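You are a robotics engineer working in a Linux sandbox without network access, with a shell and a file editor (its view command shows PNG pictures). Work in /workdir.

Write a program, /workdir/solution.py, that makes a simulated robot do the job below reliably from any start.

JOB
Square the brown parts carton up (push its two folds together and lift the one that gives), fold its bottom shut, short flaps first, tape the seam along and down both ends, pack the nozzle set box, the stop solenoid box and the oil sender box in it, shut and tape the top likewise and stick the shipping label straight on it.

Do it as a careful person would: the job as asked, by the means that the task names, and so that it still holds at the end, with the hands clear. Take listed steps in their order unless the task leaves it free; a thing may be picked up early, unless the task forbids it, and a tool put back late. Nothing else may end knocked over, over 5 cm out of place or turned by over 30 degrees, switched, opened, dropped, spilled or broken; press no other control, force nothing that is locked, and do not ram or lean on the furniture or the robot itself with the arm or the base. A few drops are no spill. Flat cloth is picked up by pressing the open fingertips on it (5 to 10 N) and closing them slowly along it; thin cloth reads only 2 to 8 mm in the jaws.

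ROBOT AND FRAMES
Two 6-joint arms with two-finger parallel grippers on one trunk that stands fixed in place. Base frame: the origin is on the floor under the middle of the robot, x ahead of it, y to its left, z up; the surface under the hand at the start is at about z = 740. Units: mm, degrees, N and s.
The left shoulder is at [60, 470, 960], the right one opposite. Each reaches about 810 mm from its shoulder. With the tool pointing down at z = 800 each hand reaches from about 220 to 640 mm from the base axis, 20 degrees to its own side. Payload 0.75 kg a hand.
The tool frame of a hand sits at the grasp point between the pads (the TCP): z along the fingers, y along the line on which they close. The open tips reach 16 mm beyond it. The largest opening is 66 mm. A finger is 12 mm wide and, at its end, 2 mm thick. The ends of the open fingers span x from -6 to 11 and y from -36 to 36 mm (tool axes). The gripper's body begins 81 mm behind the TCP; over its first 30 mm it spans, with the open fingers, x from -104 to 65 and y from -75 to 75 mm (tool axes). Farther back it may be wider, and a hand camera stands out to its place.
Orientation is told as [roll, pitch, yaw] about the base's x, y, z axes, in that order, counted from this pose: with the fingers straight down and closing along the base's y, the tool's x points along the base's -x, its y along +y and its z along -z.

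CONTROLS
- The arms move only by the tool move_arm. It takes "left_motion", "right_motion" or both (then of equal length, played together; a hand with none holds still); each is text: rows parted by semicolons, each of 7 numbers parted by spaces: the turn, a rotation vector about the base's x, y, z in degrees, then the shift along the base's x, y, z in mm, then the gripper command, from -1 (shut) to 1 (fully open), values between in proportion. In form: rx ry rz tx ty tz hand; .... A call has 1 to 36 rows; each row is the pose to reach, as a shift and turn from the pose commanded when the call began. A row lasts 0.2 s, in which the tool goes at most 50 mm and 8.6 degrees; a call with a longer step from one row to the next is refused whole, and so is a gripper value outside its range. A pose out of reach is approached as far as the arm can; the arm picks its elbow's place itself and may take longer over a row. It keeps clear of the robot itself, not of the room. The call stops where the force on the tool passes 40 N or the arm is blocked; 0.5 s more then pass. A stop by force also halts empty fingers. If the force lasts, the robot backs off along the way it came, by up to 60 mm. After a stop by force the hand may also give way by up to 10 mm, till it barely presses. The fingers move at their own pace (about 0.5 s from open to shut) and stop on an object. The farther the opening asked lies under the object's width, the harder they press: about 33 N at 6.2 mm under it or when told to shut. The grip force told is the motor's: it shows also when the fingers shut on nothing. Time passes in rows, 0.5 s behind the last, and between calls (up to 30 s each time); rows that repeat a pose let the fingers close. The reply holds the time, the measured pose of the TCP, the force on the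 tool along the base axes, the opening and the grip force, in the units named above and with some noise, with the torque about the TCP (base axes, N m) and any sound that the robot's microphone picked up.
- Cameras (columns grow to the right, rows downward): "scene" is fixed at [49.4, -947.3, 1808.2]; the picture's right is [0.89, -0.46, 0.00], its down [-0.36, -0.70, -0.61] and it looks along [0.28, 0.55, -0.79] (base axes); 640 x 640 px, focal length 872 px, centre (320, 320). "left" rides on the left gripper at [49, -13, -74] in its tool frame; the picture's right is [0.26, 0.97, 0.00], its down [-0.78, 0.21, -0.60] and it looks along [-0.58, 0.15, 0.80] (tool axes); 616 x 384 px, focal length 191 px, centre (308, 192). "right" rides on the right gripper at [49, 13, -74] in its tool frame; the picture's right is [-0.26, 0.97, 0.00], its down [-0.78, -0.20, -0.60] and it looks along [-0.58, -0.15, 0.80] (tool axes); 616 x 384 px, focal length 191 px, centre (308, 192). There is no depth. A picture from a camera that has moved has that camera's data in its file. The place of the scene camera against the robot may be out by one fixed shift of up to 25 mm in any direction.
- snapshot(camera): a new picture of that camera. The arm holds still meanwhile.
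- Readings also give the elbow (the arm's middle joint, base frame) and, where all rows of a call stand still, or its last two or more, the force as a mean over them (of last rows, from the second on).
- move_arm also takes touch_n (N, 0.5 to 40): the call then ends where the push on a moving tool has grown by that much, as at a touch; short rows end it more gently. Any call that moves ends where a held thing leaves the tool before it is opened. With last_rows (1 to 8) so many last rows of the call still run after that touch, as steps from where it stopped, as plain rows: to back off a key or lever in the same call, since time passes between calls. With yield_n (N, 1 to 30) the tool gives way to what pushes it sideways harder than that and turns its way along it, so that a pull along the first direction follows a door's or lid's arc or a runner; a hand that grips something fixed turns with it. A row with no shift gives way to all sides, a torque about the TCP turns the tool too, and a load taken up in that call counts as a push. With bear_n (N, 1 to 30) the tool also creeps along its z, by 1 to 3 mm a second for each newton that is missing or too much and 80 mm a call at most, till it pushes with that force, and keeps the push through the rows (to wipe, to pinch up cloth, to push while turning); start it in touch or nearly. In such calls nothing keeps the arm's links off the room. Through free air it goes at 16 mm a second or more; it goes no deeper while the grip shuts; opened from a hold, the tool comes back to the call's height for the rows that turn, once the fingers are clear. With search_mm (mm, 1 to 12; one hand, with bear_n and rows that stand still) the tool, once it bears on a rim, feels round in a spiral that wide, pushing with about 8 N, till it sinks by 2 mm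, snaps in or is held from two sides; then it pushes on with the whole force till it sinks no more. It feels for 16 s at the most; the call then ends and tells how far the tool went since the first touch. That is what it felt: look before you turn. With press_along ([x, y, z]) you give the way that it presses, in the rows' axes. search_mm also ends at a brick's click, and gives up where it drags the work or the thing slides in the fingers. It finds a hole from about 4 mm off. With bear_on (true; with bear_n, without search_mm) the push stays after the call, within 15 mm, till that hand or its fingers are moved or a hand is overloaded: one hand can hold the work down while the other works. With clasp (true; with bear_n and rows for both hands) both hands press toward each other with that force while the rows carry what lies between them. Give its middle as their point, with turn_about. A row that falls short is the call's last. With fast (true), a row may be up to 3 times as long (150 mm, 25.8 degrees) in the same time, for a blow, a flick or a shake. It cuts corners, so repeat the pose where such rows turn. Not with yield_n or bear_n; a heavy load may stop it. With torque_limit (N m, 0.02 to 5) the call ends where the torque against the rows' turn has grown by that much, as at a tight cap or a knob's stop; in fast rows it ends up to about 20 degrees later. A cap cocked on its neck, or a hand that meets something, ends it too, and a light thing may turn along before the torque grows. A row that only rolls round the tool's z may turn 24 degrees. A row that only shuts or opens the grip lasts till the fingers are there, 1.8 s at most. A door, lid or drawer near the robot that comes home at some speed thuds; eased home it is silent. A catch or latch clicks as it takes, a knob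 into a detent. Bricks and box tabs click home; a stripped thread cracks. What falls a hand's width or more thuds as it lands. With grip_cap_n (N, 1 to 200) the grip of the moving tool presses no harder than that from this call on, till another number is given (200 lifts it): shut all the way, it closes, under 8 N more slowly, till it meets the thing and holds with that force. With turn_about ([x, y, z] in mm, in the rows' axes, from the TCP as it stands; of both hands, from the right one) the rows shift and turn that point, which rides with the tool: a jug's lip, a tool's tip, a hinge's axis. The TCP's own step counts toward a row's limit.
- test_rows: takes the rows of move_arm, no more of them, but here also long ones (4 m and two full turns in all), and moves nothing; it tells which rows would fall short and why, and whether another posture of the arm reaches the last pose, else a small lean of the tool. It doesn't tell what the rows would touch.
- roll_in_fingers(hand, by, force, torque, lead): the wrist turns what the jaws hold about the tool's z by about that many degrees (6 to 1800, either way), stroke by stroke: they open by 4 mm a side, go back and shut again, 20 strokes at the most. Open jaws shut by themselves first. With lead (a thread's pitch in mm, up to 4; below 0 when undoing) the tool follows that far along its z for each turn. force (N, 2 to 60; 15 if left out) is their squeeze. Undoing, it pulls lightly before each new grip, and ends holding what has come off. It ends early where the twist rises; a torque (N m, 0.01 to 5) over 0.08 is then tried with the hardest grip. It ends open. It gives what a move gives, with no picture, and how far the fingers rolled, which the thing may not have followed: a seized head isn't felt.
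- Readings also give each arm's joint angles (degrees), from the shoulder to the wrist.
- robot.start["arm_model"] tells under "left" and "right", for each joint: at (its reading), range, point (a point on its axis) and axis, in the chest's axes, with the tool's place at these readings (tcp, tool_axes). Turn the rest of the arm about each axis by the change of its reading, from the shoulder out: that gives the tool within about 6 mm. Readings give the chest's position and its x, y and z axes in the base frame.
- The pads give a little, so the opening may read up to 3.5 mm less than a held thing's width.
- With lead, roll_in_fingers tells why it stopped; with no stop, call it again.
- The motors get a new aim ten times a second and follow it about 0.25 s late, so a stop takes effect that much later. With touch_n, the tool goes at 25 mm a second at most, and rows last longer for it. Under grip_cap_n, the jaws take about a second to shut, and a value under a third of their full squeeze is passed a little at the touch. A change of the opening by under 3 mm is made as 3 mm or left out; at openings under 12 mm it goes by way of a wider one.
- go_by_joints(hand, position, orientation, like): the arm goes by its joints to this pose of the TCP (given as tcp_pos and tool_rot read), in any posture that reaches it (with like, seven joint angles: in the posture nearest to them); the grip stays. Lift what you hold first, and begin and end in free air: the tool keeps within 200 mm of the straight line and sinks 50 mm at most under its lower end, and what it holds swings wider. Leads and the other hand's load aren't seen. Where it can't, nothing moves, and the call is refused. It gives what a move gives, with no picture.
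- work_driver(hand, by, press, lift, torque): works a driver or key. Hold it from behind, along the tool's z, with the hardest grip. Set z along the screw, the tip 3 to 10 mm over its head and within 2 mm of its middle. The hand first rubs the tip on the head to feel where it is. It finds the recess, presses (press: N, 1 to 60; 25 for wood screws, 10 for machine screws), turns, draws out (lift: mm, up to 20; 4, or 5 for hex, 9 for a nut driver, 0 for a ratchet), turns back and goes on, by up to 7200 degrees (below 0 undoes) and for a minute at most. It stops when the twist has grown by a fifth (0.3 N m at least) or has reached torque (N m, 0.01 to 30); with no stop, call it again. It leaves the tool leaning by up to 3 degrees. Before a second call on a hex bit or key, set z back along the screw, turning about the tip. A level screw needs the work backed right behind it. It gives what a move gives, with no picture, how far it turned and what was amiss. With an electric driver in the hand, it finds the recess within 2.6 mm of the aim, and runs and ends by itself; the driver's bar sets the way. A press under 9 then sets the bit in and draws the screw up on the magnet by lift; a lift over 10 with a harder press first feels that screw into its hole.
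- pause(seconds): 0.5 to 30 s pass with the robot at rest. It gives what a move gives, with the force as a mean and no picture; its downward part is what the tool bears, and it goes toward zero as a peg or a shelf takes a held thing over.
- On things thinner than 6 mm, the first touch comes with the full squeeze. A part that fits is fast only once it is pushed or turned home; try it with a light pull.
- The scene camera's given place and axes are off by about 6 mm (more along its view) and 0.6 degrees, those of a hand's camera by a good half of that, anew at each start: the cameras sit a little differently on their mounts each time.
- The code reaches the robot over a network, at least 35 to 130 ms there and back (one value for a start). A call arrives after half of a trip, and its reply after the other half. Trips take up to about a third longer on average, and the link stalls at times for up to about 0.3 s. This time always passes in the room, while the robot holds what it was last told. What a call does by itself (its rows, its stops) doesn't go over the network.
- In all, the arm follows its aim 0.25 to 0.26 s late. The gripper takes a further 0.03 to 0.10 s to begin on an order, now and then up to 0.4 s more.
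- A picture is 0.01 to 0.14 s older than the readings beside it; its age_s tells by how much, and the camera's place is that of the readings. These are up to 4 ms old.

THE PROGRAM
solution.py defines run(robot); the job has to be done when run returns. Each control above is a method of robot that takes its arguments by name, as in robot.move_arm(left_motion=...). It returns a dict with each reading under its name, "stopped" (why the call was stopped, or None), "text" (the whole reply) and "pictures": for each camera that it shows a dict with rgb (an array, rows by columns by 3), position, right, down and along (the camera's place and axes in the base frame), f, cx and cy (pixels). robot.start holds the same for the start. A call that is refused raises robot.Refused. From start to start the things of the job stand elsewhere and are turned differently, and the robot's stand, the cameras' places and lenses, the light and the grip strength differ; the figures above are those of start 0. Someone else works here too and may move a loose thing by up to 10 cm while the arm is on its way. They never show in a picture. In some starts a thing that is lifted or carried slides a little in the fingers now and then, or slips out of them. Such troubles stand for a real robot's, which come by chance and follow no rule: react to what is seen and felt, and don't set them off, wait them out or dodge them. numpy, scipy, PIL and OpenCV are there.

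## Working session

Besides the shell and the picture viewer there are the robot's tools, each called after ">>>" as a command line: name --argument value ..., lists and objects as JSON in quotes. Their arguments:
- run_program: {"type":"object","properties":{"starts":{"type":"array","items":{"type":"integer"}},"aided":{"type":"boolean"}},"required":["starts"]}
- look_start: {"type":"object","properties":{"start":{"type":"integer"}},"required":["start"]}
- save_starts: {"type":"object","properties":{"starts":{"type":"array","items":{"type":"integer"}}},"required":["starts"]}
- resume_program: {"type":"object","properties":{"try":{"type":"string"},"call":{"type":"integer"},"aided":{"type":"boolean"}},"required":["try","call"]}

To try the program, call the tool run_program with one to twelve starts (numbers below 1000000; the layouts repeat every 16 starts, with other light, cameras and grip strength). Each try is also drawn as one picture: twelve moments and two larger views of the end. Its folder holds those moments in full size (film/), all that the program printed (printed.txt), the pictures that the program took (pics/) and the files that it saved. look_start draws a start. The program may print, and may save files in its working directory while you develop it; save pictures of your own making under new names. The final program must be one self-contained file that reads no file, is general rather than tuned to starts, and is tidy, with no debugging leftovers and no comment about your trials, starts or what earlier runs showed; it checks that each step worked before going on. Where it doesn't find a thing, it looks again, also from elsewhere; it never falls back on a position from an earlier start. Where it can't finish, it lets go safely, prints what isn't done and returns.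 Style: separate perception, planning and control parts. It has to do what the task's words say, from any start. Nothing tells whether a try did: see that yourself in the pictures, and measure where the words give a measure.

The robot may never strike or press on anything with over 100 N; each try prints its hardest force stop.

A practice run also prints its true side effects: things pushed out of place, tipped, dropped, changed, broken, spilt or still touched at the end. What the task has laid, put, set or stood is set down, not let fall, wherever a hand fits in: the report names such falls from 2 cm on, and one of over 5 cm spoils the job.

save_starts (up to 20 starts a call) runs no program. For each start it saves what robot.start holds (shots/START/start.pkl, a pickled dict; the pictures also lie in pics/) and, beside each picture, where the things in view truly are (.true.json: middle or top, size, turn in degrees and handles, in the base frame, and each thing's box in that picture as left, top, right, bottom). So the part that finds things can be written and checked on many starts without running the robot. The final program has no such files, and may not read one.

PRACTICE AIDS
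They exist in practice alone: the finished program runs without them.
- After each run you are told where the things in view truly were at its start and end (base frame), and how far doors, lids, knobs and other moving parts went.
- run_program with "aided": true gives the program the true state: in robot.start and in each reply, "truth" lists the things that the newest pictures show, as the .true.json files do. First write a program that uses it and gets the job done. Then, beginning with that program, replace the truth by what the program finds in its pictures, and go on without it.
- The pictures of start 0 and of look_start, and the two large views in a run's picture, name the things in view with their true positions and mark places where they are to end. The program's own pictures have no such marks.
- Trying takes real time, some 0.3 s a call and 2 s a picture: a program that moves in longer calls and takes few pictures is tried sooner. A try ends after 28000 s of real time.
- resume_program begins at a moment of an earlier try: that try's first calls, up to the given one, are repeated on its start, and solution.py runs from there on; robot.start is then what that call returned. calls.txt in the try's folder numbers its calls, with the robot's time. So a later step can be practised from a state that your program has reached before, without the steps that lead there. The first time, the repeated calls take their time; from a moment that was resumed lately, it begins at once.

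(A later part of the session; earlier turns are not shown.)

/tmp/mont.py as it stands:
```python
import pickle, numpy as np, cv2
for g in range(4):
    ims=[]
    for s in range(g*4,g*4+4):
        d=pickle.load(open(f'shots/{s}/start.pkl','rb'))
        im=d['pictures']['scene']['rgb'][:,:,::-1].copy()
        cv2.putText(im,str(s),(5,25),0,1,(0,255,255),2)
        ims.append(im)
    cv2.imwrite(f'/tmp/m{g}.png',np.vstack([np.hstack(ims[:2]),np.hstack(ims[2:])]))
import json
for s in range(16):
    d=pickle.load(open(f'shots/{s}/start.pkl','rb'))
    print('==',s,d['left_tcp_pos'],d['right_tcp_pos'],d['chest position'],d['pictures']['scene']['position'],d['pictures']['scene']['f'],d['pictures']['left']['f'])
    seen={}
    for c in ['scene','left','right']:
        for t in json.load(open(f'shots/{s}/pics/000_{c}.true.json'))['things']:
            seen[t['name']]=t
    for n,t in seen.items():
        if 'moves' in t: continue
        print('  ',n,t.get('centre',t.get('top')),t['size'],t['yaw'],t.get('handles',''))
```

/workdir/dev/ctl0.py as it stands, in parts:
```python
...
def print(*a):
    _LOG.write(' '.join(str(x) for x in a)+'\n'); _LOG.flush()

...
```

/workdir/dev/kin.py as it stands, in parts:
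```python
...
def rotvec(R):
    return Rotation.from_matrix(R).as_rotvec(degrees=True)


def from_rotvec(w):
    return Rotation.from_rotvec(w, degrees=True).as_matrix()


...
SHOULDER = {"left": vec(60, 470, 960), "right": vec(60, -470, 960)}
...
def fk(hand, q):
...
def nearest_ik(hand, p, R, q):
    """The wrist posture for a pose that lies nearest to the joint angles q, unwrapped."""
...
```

```bash
cd /workdir; cat > /tmp/g.py <<'E'
import sys; sys.path.insert(0,'/workdir/dev')
from kin import *
import pickle
np.set_printoptions(precision=3,suppress=True,linewidth=150)
def jac(h,q):
    p,R=fk(h,q)[:2]; J=[]
    for j in range(6):
        p2,R2=fk(h,q+np.eye(6)[j]*.01)[:2]; J.append(np.r_[(p2-p)/1000,np.radians(rotvec(R2@R.T))]/np.radians(.01))
    return np.array(J).T
OFF={(2,'left'):[1.03,-0.12,8.55,0.31,-1.09,0.18],(2,'right'):[-1.06,-1.33,9.23,-1.02,-0.64,-0.16],(21,'left'):[1.19,-0.56,9.56,0.25,-1.13,0.25],(21,'right'):[-0.38,-0.18,8.74,-0.79,-0.7,-0.01],(38,'left'):[-0.37,0.86,7.67,0.77,-0.75,0.08],(38,'right'):[-0.73,-0.81,8.89,-0.94,-0.67,0.09]}
for (s,h),x in OFF.items():
    D=pickle.load(open(f'/workdir/runs/027_start{s}/fric.pkl','rb')); d=[y[h] for y in D]; x=np.array(x)
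    qm=np.array([nearest_ik(h,*y[3],y[1])[0] for y in d]); qc=np.array([nearest_ik(h,c[2][0]+x[:3],c[2][1]@from_rotvec(x[3:6]),q)[0] for c,q in zip(d,qm)])
    tau=np.array([jac(h,q).T@np.r_[y[4],y[5]] for q,y in zip(qm,d)])
    lev=np.array([np.hypot(*(fk(h,q)[3]-SHOULDER[h])[:2]) for q in qm])/400
    o=[]
    for j in range(6):
        A=np.c_[tau[:,j],np.ones(len(d))] if j!=1 else np.c_[tau[:,j],lev]
        c,*_=np.linalg.lstsq(A,(qm-qc)[:,j],rcond=None); o.append((*c,((qm-qc)[:,j]-A@c).std(),tau[:,j].std()))
    o=np.array(o); print(s,h,'deg/Nm',o[:,0],'c',o[:,1],'\n    res',o[:,2],'tau',o[:,3], 'first',(qm-qc)[0],tau[0])
E
python3 /tmp/g.py
```

```text
2 left deg/Nm [ 0.038  0.706  0.38  -0.068 -0.1    0.851] c [ 0.014  0.412  0.603 -0.043 -0.171  0.024] 
    res [0.253 0.629 0.253 0.309 0.347 0.34 ] tau [0.422 0.416 1.064 0.245 0.627 0.028] first [-0.034  0.641  0.757  0.158 -0.276  0.142] [-0.022  0.181  0.238 -0.042  0.082 -0.04 ]
2 right deg/Nm [ 0.082  0.729  0.365 -0.251 -0.162  2.656] c [ 0.022  1.17   0.283 -0.042 -0.09   0.02 ] 
    res [0.248 0.659 0.268 0.269 0.358 0.309] tau [0.659 0.417 1.194 0.326 0.668 0.024] first [-0.06   1.124  0.131  0.054 -0.052  0.105] [-0.101  0.198  0.269 -0.002  0.101  0.009]
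21 left deg/Nm [ 0.053  0.902  0.396 -0.265 -0.136  0.549] c [ 0.013  0.704  0.463 -0.046 -0.267  0.04 ] 
    res [0.241 0.616 0.286 0.256 0.312 0.337] tau [0.591 0.478 1.076 0.314 0.641 0.03 ] first [-0.074  0.785  0.72   0.113 -0.353  0.165] [ 0.077  0.313  0.252  0.033  0.008 -0.01 ]
21 right deg/Nm [ 0.127 -0.024  0.361 -0.143 -0.122 -0.461] c [ 0.028  0.718  0.281  0.001 -0.118  0.027] 
    res [0.264 0.839 0.386 0.305 0.422 0.406] tau [0.366 0.449 1.381 0.208 0.816 0.03 ] first [-0.054  0.967  0.233  0.066 -0.146 -0.047] [-0.114 -0.188  0.075 -0.06   0.144  0.   ]
38 left deg/Nm [ 0.031  0.231  0.358 -0.313 -0.107 -2.109] c [ 0.036  0.993  0.3   -0.097 -0.116  0.086] 
    res [0.238 0.666 0.222 0.304 0.291 0.333] tau [0.425 0.426 1.322 0.306 0.695 0.022] first [-0.008  0.893  0.248  0.091 -0.07   0.076] [-0.209 -0.073  0.034 -0.093  0.066 -0.01 ]
38 right deg/Nm [-0.075  0.477  0.381 -0.416 -0.049  0.368] c [ 0.027  0.734  0.268 -0.065 -0.268  0.046] 
    res [0.209 0.71  0.204 0.269 0.361 0.346] tau [0.462 0.556 1.345 0.301 0.723 0.024] first [ 0.007  1.008  0.174 -0.041 -0.028 -0.086] [-0.19  -0.353 -0.17  -0.107  0.045 -0.02 ]
```

```bash
cd /workdir; ls; ls dev; cat dev/kin.py; cat dev/ctl0.py; cat dev/mk.sh dev/last.sh dev/log.sh
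```

```text
__pycache__
dev
pics
runs
shots
solution.py
start0
ctl0.py
gun0.py
kin.py
last.sh
layouts.py
lib0.py
log.sh
mk.sh
mont.py
rect.py
sq0.py
import math
import numpy as np
import cv2
from scipy.spatial.transform import Rotation

HANDS = ("left", "right")
X, Y, Z = np.eye(3)
TOOL_DOWN = np.diag([-1.0, 1.0, -1.0])


def vec(*a):
    return np.array(a, float)


def unit(v):
    return np.asarray(v, float) / np.linalg.norm(v)


def turn(axis, degrees):
    return Rotation.from_rotvec(unit(axis) * degrees, degrees=True).as_matrix()


def rotvec(R):
    return Rotation.from_matrix(R).as_rotvec(degrees=True)


def from_rotvec(w):
    return Rotation.from_rotvec(w, degrees=True).as_matrix()


def from_rpy(rpy):
    return Rotation.from_euler("xyz", rpy, degrees=True).as_matrix() @ TOOL_DOWN


def to_rpy(R):
    return Rotation.from_matrix(R @ TOOL_DOWN).as_euler("xyz", degrees=True)


def wrap(a, period=360.0):
    return (a + period / 2) % period - period / 2


def tool_axes(z, y):
    """Tool orientation with the fingers along z that closes as nearly as possible along y."""
    z = unit(z)
    y = unit(np.asarray(y, float) - np.dot(y, z) * z)
    return np.column_stack([np.cross(y, z), y, z])


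UPPER, FORE, HAND, BEND = 305.9, 300.0, 199.8, 11.31
SHOULDER = {"left": vec(60, 470, 960), "right": vec(60, -470, 960)}
LIMITS = np.array([[-175, 175], [-104, 70], [2, 178], [-175, 175], [-105, 126], [-175, 175]], float)


def ik(hand, p, R, flip=False):
    """Six joint angles for a TCP pose and the slack left in the arm's stretch (mm)."""
    w = p - HAND * R[:, 2] - SHOULDER[hand]
    d = np.linalg.norm(w)
    slack = UPPER + FORE - d
    dd = min(d, UPPER + FORE - 1e-6)
    az = math.atan2(w[1], w[0])
    c = lambda a, b, o: math.acos(max(-1, min(1, (a * a + b * b - o * o) / (2 * a * b))))
    q2 = math.pi / 2 - math.atan2(w[2], math.hypot(w[0], w[1])) - c(UPPER, dd, FORE) - math.radians(BEND)
    q3 = math.pi - c(UPPER, FORE, dd) + math.radians(BEND)
    ca, sa, cb, sb = math.cos(az), math.sin(az), math.cos(q2 + q3), math.sin(q2 + q3)
    M = np.array([[ca * cb, -sa, ca * sb], [sa * cb, ca, sa * sb], [-sb, 0, cb]]).T @ R
    s = -1 if flip else 1
    q5 = s * math.acos(max(-1, min(1, M[2, 2])))
    q4 = math.atan2(s * M[1, 2], s * M[0, 2])
    q6 = math.atan2(s * M[2, 1], -s * M[2, 0])
    m = -1 if hand == "left" else 1
    return np.degrees([m * az, q2, q3, m * q4, q5, m * q6]), slack


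def fk(hand, q):
    m = -1 if hand == "left" else 1
    R = turn(Z, m * q[0]) @ turn(Y, q[1])
    elbow = SHOULDER[hand] + R @ turn(Y, BEND) @ Z * UPPER
    R = R @ turn(Y, q[2])
    wrist = elbow + R @ Z * FORE
    R = R @ turn(Z, m * q[3]) @ turn(Y, q[4]) @ turn(Z, m * q[5])
    return wrist + R @ Z * HAND, R, elbow, wrist


def nearest_ik(hand, p, R, q):
    """The wrist posture for a pose that lies nearest to the joint angles q, unwrapped."""
    best = None
    for flip in (False, True):
        c, slack = ik(hand, p, R, flip)
        c = q + wrap(c - q)
        if best is None or np.abs(c - q).sum() < np.abs(best - q).sum():
            best = c
    return best, slack

_LOG=open('log.txt','w')
def print(*a):
    _LOG.write(' '.join(str(x) for x in a)+'\n'); _LOG.flush()

class Arms:
    def __init__(s, robot):
        s.robot = robot; s.now = robot.start
        s.cmd = {h: s.pose(h) for h in HANDS}
        s.grip = {h: min(1,s.now[h + "_gripper_width"] / 33 - 1) for h in HANDS}
        s.n=0; s.watch=['carton']
    def pose(s, h):
        return vec(*s.now[h + "_tcp_pos"]), from_rpy(s.now[h + "_tool_rot"])
    def force(s,h): return vec(*s.now[h+'_ft_force'])
    def play(s, paths, **kw):
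        """paths: hand -> list of (p,R,g)"""
        n = max(len(v) for v in paths.values())
        paths = {h: v + [v[-1]] * (n - len(v)) for h, v in paths.items()}
        for a in range(0, n, 36):
            m = {}
            for h, v in paths.items():
                p0, R0 = s.cmd[h]
                m[h + "_motion"] = ";".join(" ".join("%.3f" % x for x in (*rotvec(R @ R0.T), *(p - p0), g)) for p, R, g in v[a:a + 36])
            s.now = {**s.now,**s.robot.move_arm(**m, **kw)}; s.n+=1
            short = [l for l in s.now["text"].split('\n') if "out of reach" in l]
            bad = s.now["stopped"] or short
            for h, v in paths.items():
                p, R, g = v[a:a + 36][-1]
                s.cmd[h] = s.pose(h) if bad else (p, R); s.grip[h] = g
            if bad:
                print('  STOP', str(s.now['stopped'])[:75], short); return False
        return True
    def go(s, step=40, rot=8, hold=0, **kw):
        t = {h: kw.pop(h) for h in HANDS if h in kw}
        t = {h: (v if isinstance(v,list) else [v]) for h,v in t.items()}
        paths = {h: [] for h in t}
        cur = {h: (*s.cmd[h], s.grip[h]) for h in t}
        for i in range(max(len(v) for v in t.values())):
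            nxt={}; n=1
            for h in t:
                v = t[h][min(i,len(t[h])-1)]
                v = tuple(v)+(None,)*(3-len(v))
                p,R,g = [c if x is None else x for x,c in zip(v,cur[h])]
                p=np.array(p,float); nxt[h]=(p,R,g)
                n = max(n, math.ceil(np.linalg.norm(p - cur[h][0]) / step), math.ceil(np.linalg.norm(rotvec(R @ cur[h][1].T)) / rot))
            for h in t:
                (p0,R0,_),(p,R,g)=cur[h],nxt[h]; w=rotvec(R@R0.T)
                paths[h]+=[(p0+(p-p0)*k/n, from_rotvec(w*k/n)@R0, g) for k in range(1,n+1)]
            cur=nxt
        for h in t:
            paths[h]+=[paths[h][-1]]*hold
            q,sl=ik(h,*paths[h][-1][:2])
            if sl<2 or (q<LIMITS[:,0]).any() or (q>LIMITS[:,1]).any(): print('  IKWARN',h,q.round(),round(sl))
        return s.play(paths, **kw)
    def settle(s,tol=1.5,tries=3,**t):
        for _ in range(tries):
            u={}
            for h,(p,R) in t.items():
                pm,Rm=s.pose(h); u[h]=(s.cmd[h][0]+p-pm, R@Rm.T@s.cmd[h][1])
            if max(np.linalg.norm(t[h][0]-s.pose(h)[0]) for h in t)<tol: break
            s.go(**u)
    def snap(s,c):
        s.now={**s.now,**s.robot.snapshot(camera=c)}; s.n+=1
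        return s.now['pictures'][c]
    def show(s,tag='',hands=HANDS):
        o='#%d %s t=%.1f'%(s.n,tag,s.now['t'])
        for h in hands:
            p,R=s.pose(h)
            f=lambda v,k=0:','.join('%.*f'%(k,x) for x in v)
            o+=' |%s p%s e%s er%.0f F%s w%.0f'%(h[0],f(p),f(p-s.cmd[h][0]),np.linalg.norm(rotvec(R@s.cmd[h][1].T)),f(s.force(h)),s.now[h+'_gripper_width'])
        if s.now.get('sound'): o+=' SOUND '+str(s.now['sound'])
        print(o)
    def truth(s,cam='scene'):
        if cam: s.snap(cam)
        return {t['name'].replace('brown parts ',''):t for t in s.now['truth']}
    def state(s,cam='scene'):
        T=s.truth(cam); o=[]
        for n,t in T.items():
            if 'now' in t and (abs(t['now'])>1 or 'wall' in n): o.append('%s=%g'%(''.join(w[0] for w in n.split()[1:]),t['now']))
        for n in s.watch:
            if n in T: o.append('%s(%d,%d,%d)y%dt%d'%(n.split()[-1].upper(),*T[n]['centre'],T[n]['yaw'],T[n]['tilt']))
        print('    ',' '.join(sorted(o))); return T
np.set_printoptions(precision=1,suppress=True)
def jq(a,h): q=a.now[h+'_joint angles']; return vec(*q[:2],*q[3:])
def jgo(a,hold=0,**t):
    paths={}; Q={}; n=1
    for h,(p,R,g) in t.items():
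        q0=nearest_ik(h,*a.cmd[h],jq(a,h))[0]; q1,sl=ik(h,vec(*p),R); Q[h]=(q0,q1,g)
        if sl<5: print('slack',h,round(sl))
        pts=[fk(h,q0+(q1-q0)*k/30)[:2] for k in range(31)]
        n=max(n,math.ceil(max(max(np.linalg.norm(b[0]-c[0])/44,np.linalg.norm(rotvec(b[1]@c[1].T))/7.6) for b,c in zip(pts,pts[1:]))*30))
    for h,(q0,q1,g) in Q.items(): paths[h]=[(*fk(h,q0+(q1-q0)*k/n)[:2],g) for k in range(1,n+1)]
    return a.play(paths)
#!/bin/bash
# build an experiment: stdin is appended to the libs
cd /workdir; cat dev/kin.py dev/ctl0.py - > solution.py; python3 -m py_compile solution.py
#!/bin/bash
ls -d /workdir/runs/* | tail -1
#!/bin/bash
D=${1:-$(/workdir/dev/last.sh)}; awk '/^     /{sub(/^ +/," ");printf "%s",$0;next}{printf "\n%s",$0}END{print ""}' $D/log.txt
```

```bash
cd /workdir; cat dev/sq0.py; cat dev/gun0.py; cat dev/mont.py; cat dev/rect.py; cat dev/layouts.py; cat solution.py | tail -80
```

```text
def sc(d): return math.sin(math.radians(d)),math.cos(math.radians(d))
class Sq:
    def __init__(s,o,yaw):
        s.o=vec(o[0],o[1],740); s.u=turn(Z,yaw)@X; s.v=np.cross(Z,s.u)
    def P(s,uu,vv,z): return s.o+uu*s.u+vv*s.v+z*Z
    def L(s,uu,z,t=22):
        si,k=sc(t); R=tool_axes(s.u*si-Z*k,s.v); return (s.P(uu-6*k,0,z+6*si)-16*R[:,2],R,-1)
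    def R(s,uu,z,t=35):
        si,k=sc(t); R=tool_axes(-s.u*si-Z*k,-s.v); return (s.P(uu+6*k,0,z+6*si)-16*R[:,2],R,-1)
    def arc(s,ang,c,zr,t=35):
        si,k=sc(ang); d=unit([200+140*k,140*si])
        return s.R(100+140*k-c*d[0],zr+140*si-c*d[1]+3,t)
def open_up(a,q):
    a.go(left=q.L(-115,60),right=q.R(255,60))
    a.go(left=q.L(-115,20),right=q.R(255,20),step=20);a.go(left=q.L(-115,-2),right=q.R(255,-2),step=5,hold=2)
    zl=a.pose('left')[0][2]-q.L(0,0)[0][2]; zr=a.pose('right')[0][2]-q.R(0,0)[0][2]; print(round(zl,1),round(zr,1))
    a.go(left=q.L(-100,zl-3),right=q.R(240,zr-4),step=5)
    a.go(left=q.L(-94,zl-4),right=q.R(226,zr-4),step=5)
    prev=2
    for ang,c in [(15,20),(30,14),(50,10)]:
        a.go(right=[q.arc(x,c,zr) for x in np.linspace(prev,ang,4)[1:]],step=8); prev=ang
    return zl,zr
def tip(p,R,g=-1): return (p-16*R[:,2],R,g)
def notch(q,ang,zr,c=0,w=30,du=0):
    si,k=sc(ang); b=90-ang/2; t=min(b,55); st,kt=sc(t)
    R=tool_axes(-q.u*st-Z*kt,-q.u*kt+Z*st)
    if R[0,0]>0: R=R@turn(Z,180)
    depth=min(w/2/math.tan(math.radians(ang/2)),25); sb,kb=sc(b)
    return tip(q.P(101+(142-c)*k-depth*sb+du,0,zr+3+(142-c)*si-depth*kb),R,w/33-1)
class St:
    def __init__(s,c,yaw,h): s.o=vec(c[0],c[1],h); s.e=turn(Z,yaw)@X; s.n=np.cross(Z,s.e)
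    def P(s,x,y,z): return s.o+x*s.e+y*s.n+z*Z
    def hold(s,t,r=48,g=-1,dz=0):
        si,k=sc(t); return (s.P(0,72+r*si,r*k+dz),turn(s.e,-t)@tool_axes(-Z,s.n),g)
def shorts(a,q):
    RR=tool_axes(-Z,q.e)
    if RR[1,0]<0: RR=RR@turn(Z,180)
    F=lambda sg,s_,h:tip(q.P(sg*(102-s_),-5,h),RR)
    p,R,_=q.hold(12,100)
    a.go(left=[(q.P(0,110,130),R,.4),(q.P(0,75,95),R,.4)],right=(q.P(-130,-60,160),RR,-1))
    a.go(left=(q.P(0,75,48),R,.4),step=10); a.go(left=(None,None,-1),hold=3); a.show('pinch'); a.state()
    a.go(left=[q.hold(t,dz=-6) for t in (15,25,35)],step=6); a.show('bent'); a.state()
    for sg in (-1,1):
        a.go(right=[F(sg,-25,110),F(sg,-25,42)])
        a.go(right=[F(sg,25,40),F(sg,40,15),F(sg,35,-15)],step=10); a.show(); a.state()
        a.go(right=F(sg,34,-45),step=5); a.show(); a.state()
        a.go(right=[F(sg,34,-20),F(sg,34,120)],step=20); a.state()
def pusher(q,d,half,s_,h,t,g):
    si,k=sc(t); z=-d*si-Z*k; x=-d*k+Z*si
    R=np.column_stack([x,np.cross(z,x),z])
    return tip(q.o+d*(half-s_)+Z*h,R,g)
def both(a,q,d,half,pts,t,g,**kw):
    return a.go(right=[pusher(q,d,half,s_,h,t,g) for s_,h in pts],left=[pusher(q,-d,half,s_,h,t,g) for s_,h in pts],**kw)
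GP=vec(-40,-17.5,0); GR=turn(Y,-10)@TOOL_DOWN   # tool in gun frame
ROLLER=vec(141.5,-52,0)
def gun_tool(roller,G):
    return roller+G@(GP-ROLLER), G@GR
def gun_axes(travel,lean):
    """upright gun; lean>0 = theta (towards the blade)"""
    G=np.column_stack([-Z,-travel,np.cross(-Z,-travel)])
    return G@turn(Z,-lean)
def pick_gun(a):
    g=a.truth(None)['blue tape gun']; G=turn(Z,g['yaw']); o=vec(*g['centre'])
    p=o+G@GP; D=G@GR
    a.go(right=(p-D[:,2]*80,D,.5)); a.go(right=(p+[0,0,5],D),step=10); a.settle(right=(p,D),tol=2,tries=2)
    a.go(right=(None,None,-1),hold=5)
    a.go(right=(p+[0,0,150],D),step=15)
import sys, cv2, numpy as np
# usage: mont.py out cols scale files...
out,cols,sc=sys.argv[1],int(sys.argv[2]),float(sys.argv[3])
ims=[]
for f in sys.argv[4:]:
    crop=None
    if '@' in f: f,c=f.split('@'); crop=[int(x) for x in c.split(',')]
    im=cv2.imread(f)
    if crop: im=im[crop[1]:crop[3],crop[0]:crop[2]]
    im=cv2.resize(im,None,fx=sc,fy=sc,interpolation=cv2.INTER_CUBIC if sc>1 else cv2.INTER_AREA)
    cv2.putText(im,f.split('/')[-1][:-4],(3,14),0,.5,(0,255,255),1); ims.append(im)
h=max(i.shape[0] for i in ims); w=max(i.shape[1] for i in ims)
ims=[np.pad(i,((0,h-i.shape[0]),(0,w-i.shape[1]),(0,0))) for i in ims]
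while len(ims)%cols: ims.append(ims[0]*0)
cv2.imwrite(out,np.vstack([np.hstack(ims[i:i+cols]) for i in range(0,len(ims),cols)]))
import sys; sys.path.insert(0,'/workdir/dev')
from kin import *
import pickle, json
def loadpic(f):
    d=json.load(open(f[:-4]+'.json')); d={k:np.array(v) for k,v in d.items()}; d['rgb']=cv2.imread(f)[:,:,::-1]; return d
def proj(d,P):
    q=P-d['position']; z=q@d['along']
    return np.stack([d['cx']+d['f']*(q@d['right'])/z,d['cy']+d['f']*(q@d['down'])/z],-1)
def rect(d,o,ex,ey,xr,yr,s,grid=20):
    xs=np.arange(xr[0],xr[1],1/s); ys=np.arange(yr[1],yr[0],-1/s)
    P=o+xs[None,:,None]*ex+ys[:,None,None]*ey
    uv=proj(d,P).astype(np.float32)
    im=cv2.remap(d['rgb'][:,:,::-1].copy(),uv[...,0]-.5,uv[...,1]-.5,cv2.INTER_CUBIC)
    if grid:
      for x in range(int(np.ceil(xr[0]/grid))*grid,int(xr[1]),grid):
        for y in range(int(np.ceil(yr[0]/grid))*grid,int(yr[1]),grid):
            c=(int((x-xr[0])*s),int((yr[1]-y)*s)); cv2.circle(im,c,2 if x%100==0 or y%100==0 else 1,(0,0,255) if x==0 or y==0 else (0,255,0),-1)
    return im
def bp(d,u,v,z):
    r=d['along']+d['right']*(u-d['cx'])/d['f']+d['down']*(v-d['cy'])/d['f']
    return d['position']+r*(z-d['position'][2])/r[2]
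import sys; sys.path.insert(0,'/workdir/dev')
from rect import *
import glob
def things(s):
    T={}
    for f in sorted(glob.glob(f'/workdir/shots/{s}/pics/*.true.json')):
        for t in json.load(open(f))['things']: T[t['name'].replace('brown parts ','')]=t
    return T
if __name__=='__main__':
  tiles=[]
  for s in range(16):
    T=things(s); sc=.25; im=np.full((200,330,3),255,np.uint8)
    px=lambda p:(int((560-p[1])*sc),int((900-p[0])*sc))
    for x in range(200,900,100): cv2.line(im,px((x,600)),px((x,-800)),(225,225,225) if x!=400 else (160,160,160))
    for y in range(-700,600,100): cv2.line(im,px((100,y)),px((900,y)),(225,225,225) if y else (160,160,160))
    def box(c,yaw,x0,x1,y0,y1,col):
        R=turn(Z,yaw)[:2,:2]; P=[px(np.array(c[:2])+R@p) for p in [(x0,y0),(x1,y0),(x1,y1),(x0,y1)]]
        cv2.polylines(im,[np.array(P)],True,col,1,cv2.LINE_AA)
    for n,t in T.items():
        if n=='carton': box(t['centre'],t['yaw'],-100,240,-120,120,(30,90,160)); box(t['centre'],t['yaw'],-100,100,-50,50,(30,90,160))
        elif 'size' in t and 'centre' in t:
            w,h=t['size'][:2]; col=(255,0,0) if 'gun' in n else (0,160,0) if 'box' in n else (0,0,255) if 'shipping' in n else (0,0,0)
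            box(t['centre'],t['yaw'],-w/2,w/2,-h/2,h/2,col)
    cv2.putText(im,str(s),(3,14),0,.5,(0,0,0)); im[-1]=0; im[:,-1]=0; tiles.append(im)
    print(s,[n for n in T if 'carton' not in n and 'box' not in n])
  cv2.imwrite('/tmp/m.png',np.vstack([np.hstack(tiles[i:i+4]) for i in range(0,16,4)]))
        print('    ',' '.join(sorted(o))); return T
np.set_printoptions(precision=1,suppress=True)
def jq(a,h): q=a.now[h+'_joint angles']; return vec(*q[:2],*q[3:])
def jgo(a,hold=0,**t):
    paths={}; Q={}; n=1
    for h,(p,R,g) in t.items():
        q0=nearest_ik(h,*a.cmd[h],jq(a,h))[0]; q1,sl=ik(h,vec(*p),R); Q[h]=(q0,q1,g)
        if sl<5: print('slack',h,round(sl))
        pts=[fk(h,q0+(q1-q0)*k/30)[:2] for k in range(31)]
        n=max(n,math.ceil(max(max(np.linalg.norm(b[0]-c[0])/44,np.linalg.norm(rotvec(b[1]@c[1].T))/7.6) for b,c in zip(pts,pts[1:]))*30))
    for h,(q0,q1,g) in Q.items(): paths[h]=[(*fk(h,q0+(q1-q0)*k/n)[:2],g) for k in range(1,n+1)]
    return a.play(paths)
def sc(d): return math.sin(math.radians(d)),math.cos(math.radians(d))
class Sq:
    def __init__(s,o,yaw):
        s.o=vec(o[0],o[1],740); s.u=turn(Z,yaw)@X; s.v=np.cross(Z,s.u)
    def P(s,uu,vv,z): return s.o+uu*s.u+vv*s.v+z*Z
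    def L(s,uu,z,t=22):
        si,k=sc(t); R=tool_axes(s.u*si-Z*k,s.v); return (s.P(uu-6*k,0,z+6*si)-16*R[:,2],R,-1)
    def R(s,uu,z,t=35):
        si,k=sc(t); R=tool_axes(-s.u*si-Z*k,-s.v); return (s.P(uu+6*k,0,z+6*si)-16*R[:,2],R,-1)
    def arc(s,ang,c,zr,t=35):
        si,k=sc(ang); d=unit([200+140*k,140*si])
        return s.R(100+140*k-c*d[0],zr+140*si-c*d[1]+3,t)
def open_up(a,q):
    a.go(left=q.L(-115,60),right=q.R(255,60))
    a.go(left=q.L(-115,20),right=q.R(255,20),step=20);a.go(left=q.L(-115,-2),right=q.R(255,-2),step=5,hold=2)
    zl=a.pose('left')[0][2]-q.L(0,0)[0][2]; zr=a.pose('right')[0][2]-q.R(0,0)[0][2]; print(round(zl,1),round(zr,1))
    a.go(left=q.L(-100,zl-3),right=q.R(240,zr-4),step=5)
    a.go(left=q.L(-94,zl-4),right=q.R(226,zr-4),step=5)
    prev=2
    for ang,c in [(15,20),(30,14),(50,10)]:
        a.go(right=[q.arc(x,c,zr) for x in np.linspace(prev,ang,4)[1:]],step=8); prev=ang
    return zl,zr
def tip(p,R,g=-1): return (p-16*R[:,2],R,g)
def notch(q,ang,zr,c=0,w=30,du=0):
    si,k=sc(ang); b=90-ang/2; t=min(b,55); st,kt=sc(t)
    R=tool_axes(-q.u*st-Z*kt,-q.u*kt+Z*st)
    if R[0,0]>0: R=R@turn(Z,180)
    depth=min(w/2/math.tan(math.radians(ang/2)),25); sb,kb=sc(b)
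    return tip(q.P(101+(142-c)*k-depth*sb+du,0,zr+3+(142-c)*si-depth*kb),R,w/33-1)
class St:
    def __init__(s,c,yaw,h): s.o=vec(c[0],c[1],h); s.e=turn(Z,yaw)@X; s.n=np.cross(Z,s.e)
    def P(s,x,y,z): return s.o+x*s.e+y*s.n+z*Z
    def hold(s,t,r=48,g=-1,dz=0):
        si,k=sc(t); return (s.P(0,72+r*si,r*k+dz),turn(s.e,-t)@tool_axes(-Z,s.n),g)
def shorts(a,q):
    RR=tool_axes(-Z,q.e)
    if RR[1,0]<0: RR=RR@turn(Z,180)
    F=lambda sg,s_,h:tip(q.P(sg*(102-s_),-5,h),RR)
    p,R,_=q.hold(12,100)
    a.go(left=[(q.P(0,110,130),R,.4),(q.P(0,75,95),R,.4)],right=(q.P(-130,-60,160),RR,-1))
    a.go(left=(q.P(0,75,48),R,.4),step=10); a.go(left=(None,None,-1),hold=3); a.show('pinch'); a.state()
    a.go(left=[q.hold(t,dz=-6) for t in (15,25,35)],step=6); a.show('bent'); a.state()
    for sg in (-1,1):
        a.go(right=[F(sg,-25,110),F(sg,-25,42)])
        a.go(right=[F(sg,25,40),F(sg,40,15),F(sg,35,-15)],step=10); a.show(); a.state()
        a.go(right=F(sg,34,-45),step=5); a.show(); a.state()
        a.go(right=[F(sg,34,-20),F(sg,34,120)],step=20); a.state()
def pusher(q,d,half,s_,h,t,g):
    si,k=sc(t); z=-d*si-Z*k; x=-d*k+Z*si
    R=np.column_stack([x,np.cross(z,x),z])
    return tip(q.o+d*(half-s_)+Z*h,R,g)
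def both(a,q,d,half,pts,t,g,**kw):
    return a.go(right=[pusher(q,d,half,s_,h,t,g) for s_,h in pts],left=[pusher(q,-d,half,s_,h,t,g) for s_,h in pts],**kw)
import pickle
def run(robot):
    a=Arms(robot); rng=np.random.default_rng(int(robot.start['left_tcp_pos'][0])); D=[]
    S={'left':1,'right':-1}
    def rec():
        D.append({h:(nearest_ik(h,*a.cmd[h],jq(a,h))[0],jq(a,h),a.cmd[h],a.pose(h),a.force(h),a.now[h+'_moment']) for h in HANDS})
    rec()
    for i in range(9):
        c={h:(vec(rng.uniform(220,440),S[h]*rng.uniform(170,330),rng.uniform(930,1030)),turn(X,-S[h]*rng.uniform(0,70))@turn(Z,rng.uniform(-50,50))@TOOL_DOWN) for h in HANDS}
        a.go(**{h:(*c[h],1) for h in HANDS}); rec()
        for k in range(7):
            s=rng.choice([3,6,12,25])
            a.go(**{h:(a.cmd[h][0]+rng.normal(size=3)*s*.6,from_rotvec(rng.normal(size=3)*s*.15)@a.cmd[h][1]) for h in HANDS},step=rng.choice([8,40])); rec()
            if k==3: a.go(left=(None,None),right=(None,None),hold=5); rec()
    pickle.dump(D,open('fric.pkl','wb'))
```

View /workdir/start0/pics/000_scene.png

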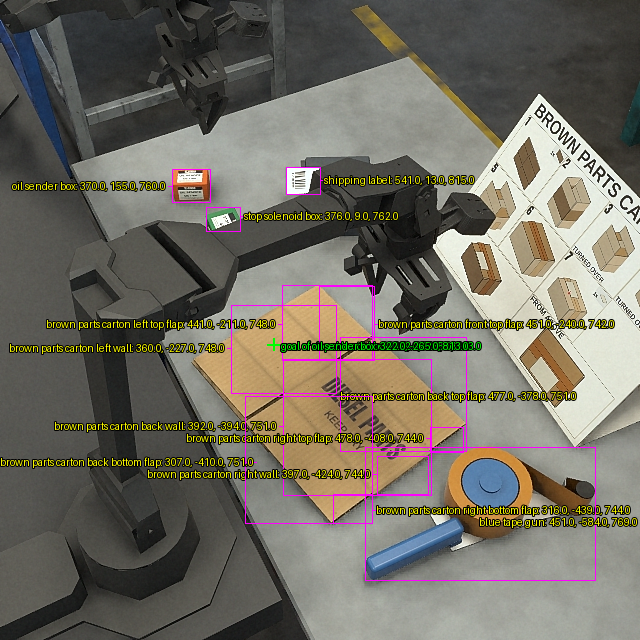

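```bash
cd /workdir; ls runs; cat shots/2/pics/000_scene.true.json | python3 -c "
import json,sys
d=json.load(sys.stdin)
for k,v in d.items():
    if k!='things': print(k,v)
for t in d['things']: print(t)
"; ls shots/2/pics
```

```text
002_start0
003_start0
004_start6
005_start3
006_start2
007_start2
008_start2
009_start2
010_start2
011_start2
012_start0
013_start0
014_start0
015_start0
016_start0
017_start2
018_start2
019_start2
020_start2
021_start2
022_start2
023_start2
024_start2
025_start2
026_start2
027_start2
027_start21
027_start38
time_s 0.0
{'name': 'brown parts carton', 'centre': [390.0, -63.0, 742.0], 'size': [200.0, 101.0, 4.0], 'yaw': -94.0, 'tilt': 0, 'foot_top_z': [740.0, 743.0], 'box': [283, 358, 410, 413]}
{'name': 'nozzle set box', 'centre': [224.0, 260.0, 756.0], 'size': [105.0, 40.0, 32.0], 'yaw': 66.0, 'tilt': 0, 'foot_top_z': [740.0, 772.0], 'box': [197, 553, 295, 621]}
{'name': 'brown parts carton inside', 'top': [346.0, -60.0, 813.0], 'size': [188.0, 128.0], 'yaw': -94.0}
{'name': 'stop solenoid box', 'centre': [317.0, 104.0, 762.0], 'size': [85.0, 50.0, 45.0], 'yaw': -113.0, 'tilt': 0, 'foot_top_z': [740.0, 785.0], 'box': [265, 414, 342, 481]}
{'name': 'oil sender box', 'centre': [335.0, 281.0, 760.0], 'size': [60.0, 40.0, 40.0], 'yaw': -20.0, 'tilt': 0, 'foot_top_z': [740.0, 780.0], 'box': [152, 489, 202, 559]}
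{'name': 'shipping label', 'centre': [449.0, 228.0, 815.0], 'size': [62.0, 100.0, 0.0], 'yaw': -58.0, 'tilt': 0, 'foot_top_z': [814.0, 816.0], 'box': [107, 379, 204, 443]}
{'name': 'label feeder', 'centre': [477.0, 245.0, 777.0], 'size': [120.0, 118.0, 75.0], 'yaw': -58.0, 'tilt': 0, 'foot_top_z': [740.0, 815.0], 'box': [66, 355, 194, 483]}
{'name': 'brown parts carton left bottom flap', 'centre': [310.0, -28.0, 748.0], 'handles': [[282.0, -48.0, 749.0]], 'moves': 'turns', 'axis': [-0.07, -1.0, 0.03], 'pivot': [346.0, -30.0, 748.0], 'now': 0.0, 'shut_open': [90.0, 0.0], 'box': [327, 357, 438, 446]}
{'name': 'brown parts carton front bottom flap', 'centre': [304.0, -57.0, 742.0], 'handles': [[279.0, -23.0, 742.0]], 'moves': 'turns', 'axis': [0.07, 1.0, 0.0], 'pivot': [340.0, -60.0, 742.0], 'now': 0.0, 'shut_open': [90.0, 0.0], 'box': [329, 359, 472, 450]}
{'name': 'brown parts carton back bottom flap', 'centre': [294.0, -197.0, 751.0], 'handles': [[265.0, -227.0, 751.0]], 'moves': 'turns', 'axis': [-0.07, -1.0, 0.0], 'pivot': [330.0, -199.0, 751.0], 'now': 0.0, 'shut_open': [90.0, 0.0], 'box': [410, 295, 544, 393]}
{'name': 'brown parts carton left wall', 'centre': [393.0, -33.0, 748.0], 'moves': 'turns', 'axis': [-1.0, 0.07, 0.0], 'pivot': [388.0, -103.0, 749.0], 'now': 2.0, 'shut_open': [90.0, 0.0], 'box': [285, 313, 406, 409]}
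{'name': 'brown parts carton back wall', 'centre': [381.0, -203.0, 751.0], 'moves': 'turns', 'axis': [-1.0, 0.07, 0.0], 'pivot': [374.0, -303.0, 749.0], 'now': 178.0, 'shut_open': [90.0, 0.0], 'box': [362, 253, 511, 359]}
{'name': 'brown parts carton left top flap', 'centre': [475.0, -39.0, 748.0], 'handles': [[502.0, -41.0, 748.0]], 'moves': 'turns', 'axis': [0.07, 1.0, -0.03], 'pivot': [439.0, -37.0, 748.0], 'now': 0.0, 'shut_open': [90.0, 0.0], 'box': [260, 284, 363, 360]}
{'name': 'brown parts carton front top flap', 'centre': [477.0, -70.0, 742.0], 'handles': [[504.0, -71.0, 742.0]], 'moves': 'turns', 'axis': [-0.07, -1.0, 0.0], 'pivot': [441.0, -67.0, 742.0], 'now': 0.0, 'shut_open': [90.0, 0.0], 'box': [259, 284, 364, 359]}
{'name': 'brown parts carton back top flap', 'centre': [467.0, -209.0, 751.0], 'handles': [[494.0, -211.0, 751.0]], 'moves': 'turns', 'axis': [0.07, 1.0, 0.0], 'pivot': [431.0, -207.0, 751.0], 'now': 0.0, 'shut_open': [90.0, 0.0], 'box': [336, 231, 462, 310]}
000_left.json
000_left.png
000_left.true.json
000_right.json
000_right.png
000_right.true.json
000_scene.json
000_scene.png
000_scene.true.json
```

```bash
cd /workdir; ls runs/024_start2 runs/024_start2/film runs/026_start2; cat runs/024_start2/calls.txt | tail -22 | cut -c1-150; cat runs/025_start2/log.txt; cat runs/026_start2/log.txt
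```

```text
runs/024_start2:
calls.txt
film
film.png
log.txt
pics
printed.txt
solution.py

runs/024_start2/film:
00_47s.png
01_47s.png
02_52s.png
03_57s.png
04_60s.png
05_62s.png
06_65s.png
07_72s.png
08_72s.png
09_75s.png
10_78s.png
11_78s.png

runs/026_start2:
calls.txt
film
film.png
log.txt
pics
printed.txt
solution.py
32 40.3 s snapshot
33 42.5 s move_arm
34 42.5 s snapshot
35 46.9 s move_arm
36 47.0 s snapshot
37 52.2 s move_arm
38 57.1 s move_arm
39 57.2 s snapshot
40 59.2 s move_arm
41 59.9 s move_arm
42 60.0 s snapshot
43 61.8 s move_arm
44 61.9 s snapshot
45 64.7 s move_arm
46 64.8 s snapshot
47 71.5 s move_arm
48 71.6 s snapshot
49 75.4 s move_arm
50 75.5 s snapshot
51 77.0 s move_arm
52 78.4 s move_arm
53 78.4 s snapshot
#3 pinch t=85.1 |l p373,20,952 e1,1,-8 er2 F0,0,-1 w2 |r p253,-125,1080 e1,1,8 er3 F2,3,1 w0
     CARTON(374,8,862)y179t84 bw=94.4 fbf=-2.5 lbf=1.3 lw=85.6 rw=85.6
#5 bent t=87.1 |l p369,44,931 e-1,1,-15 er3 F5,-5,-0 w2 |r p252,-125,1080 e0,1,8 er3 F2,4,0 w0
     CARTON(364,0,848)y176t61 bw=94.4 fbf=-1.7 lbf=1.3 lw=85.6 rw=85.6
#8  t=91.7 |l p370,46,930 e-1,3,-15 er3 F4,-5,0 w2 |r p310,-69,936 e-1,-3,23 er2 F1,1,4 w0
     CARTON(365,3,847)y176t63 bw=55.7 fbf=-2.8 ftf=2 lbf=1.3 lw=124.3 rbf=3.2 rw=124.3
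#10  t=93.8 |l p369,45,930 e-1,2,-15 er3 F3,-5,0 w2 |r p315,-65,923 e5,2,40 er4 F3,3,20 w0
     CARTON(365,6,846)y176t67 bbf=5.7 bw=52.3 fbf=-6 ftf=13 lbf=-1.3 lw=127.7 rbf=9.2 rtf=-5.6 rw=127.7
     CARTON(365,1,849)y177t61 bw=88.1 fbf=-2.3 ftf=1.2 lbf=-1.3 lw=91.9 rbf=1.4 rtf=-1.3 rw=91.9
  IKWARN right [ 43.  60.  11.   0. 109. 129.] -39
  STOP None ['right hand out of reach, approached as far as the arm can: row 3 (row 3: the arm is stretched; short by 40.0 mm and 0.0 degrees)']
#15  t=101.9 |l p368,41,934 e-3,-2,-11 er2 F4,-10,0 w2 |r p441,-51,933 e-4,6,20 er2 F4,10,20 w0
     CARTON(363,4,849)y177t70 bbf=16.8 bw=88.1 fbf=-11.6 lbf=-3 lw=91.9 rbf=1.4 rw=91.9
#17  t=104.0 |l p364,36,937 e-6,-7,-9 er2 F5,-18,-1 w2 |r p440,-44,916 e-5,13,33 er5 F6,15,28 w0
     CARTON(360,0,851)y177t73 bbf=36.8 bw=87.9 fbf=-15.9 lbf=-4.7 ltf=-1.9 lw=92.1 rbf=1.4 rtf=1.6 rw=92.1
  IKWARN right [ 47.  52.  11.   0. 117. 133.] -28
  STOP None ['right hand out of reach, approached as far as the arm can: row 7 (row 7: the arm is stretched; short by 21.0 mm and 0.0 degrees)']
     CARTON(365,2,852)y176t66 bbf=1.9 bw=88.1 fbf=-7.1 ftf=1.4 lbf=-1.5 ltf=-1.4 lw=91.9 rbf=1.4 rw=91.9
#3  t=75.2 |l p330,249,1002 e0,0,1 er0 F2,-0,-1 w66 |r p300,-75,918 e4,6,18 er1 F0,2,21 w3
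     CARTON(392,36,861)y148t90 bw=95.3 lbf=1.3 lw=84.7 rw=84.7
[349.  -21.5 910. ] [ 0.8 -0.5  0. ]
slack right -17
  STOP None ['right hand out of reach, approached as far as the arm can: row 31 (row 31: the arm is stretched; short by 5.0 mm and 0.0 degrees)']
#7  t=85.0 |l p269,106,1006 e0,0,0 er0 F-2,4,-0 w50 |r p415,-79,1035 e0,0,0 er0 F-2,-2,1 w50
#8  t=87.3 |l p242,44,970 e1,-2,4 er1 F0,-0,2 w50 |r p458,-94,994 e1,-5,28 er3 F-1,-4,18 w50
#9  t=88.7 |l p258,35,968 e-2,0,0 er1 F-2,5,-2 w50 |r p439,-79,971 e0,-1,3 er1 F3,2,2 w50
     CARTON(424,8,861)y152t90 btf=-1.1 bw=95.1 fbf=-1.3 lbf=17 lw=84.9 rw=84.9
#11  t=90.1 |l p268,27,968 e-1,-1,0 er1 F-3,7,-2 w50 |r p429,-72,961 e1,-1,-7 er1 F3,2,1 w50
     CARTON(424,8,861)y152t90 bw=95.1 fbf=-1.3 lbf=17 lw=84.9 rw=84.9
#13  t=91.5 |l p281,20,957 e-2,0,-1 er1 F-2,5,-1 w50 |r p416,-65,940 e2,-3,-17 er2 F9,9,2 w50
     CARTON(424,8,861)y152t90 bw=95.1 fbf=-1.3 lbf=17 lw=84.9 rw=84.9
#15  t=93.0 |l p288,13,940 e-2,-3,4 er1 F-1,-1,2 w50 |r p408,-61,918 e1,-3,-17 er2 F8,8,1 w50
     CARTON(429,6,861)y151t90 bw=95.4 fbf=-1.3 lbf=17 lw=84.6 rw=84.6
#17  t=94.4 |l p288,14,918 e-0,-3,5 er1 F1,-1,2 w50 |r p410,-60,913 e-1,-0,-0 er1 F7,6,8 w50
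     CARTON(429,6,861)y151t90 bw=95.4 lbf=17 lw=84.6 rbf=2.4 rw=84.6
#19  t=95.8 |l p286,17,896 e0,-1,4 er1 F0,-2,2 w50 |r p413,-57,910 e0,5,18 er3 F6,6,17 w50
     CARTON(430,6,861)y151t90 bw=95.4 fbf=-1.4 lbf=17 lw=84.6 rbf=1.5 rw=84.6
  IKWARN right [ 42.  52.  11.  13. 120.  80.] -17
  STOP None ['right hand out of reach, approached as far as the arm can: row 8 (row 8: the arm is stretched; short by 11.0 mm and 0.0 degrees)']
     CARTON(429,4,861)y151t90 bbf=-1.3 bw=95.4 lbf=17 lw=84.6 rbf=1.5 rw=84.6
```

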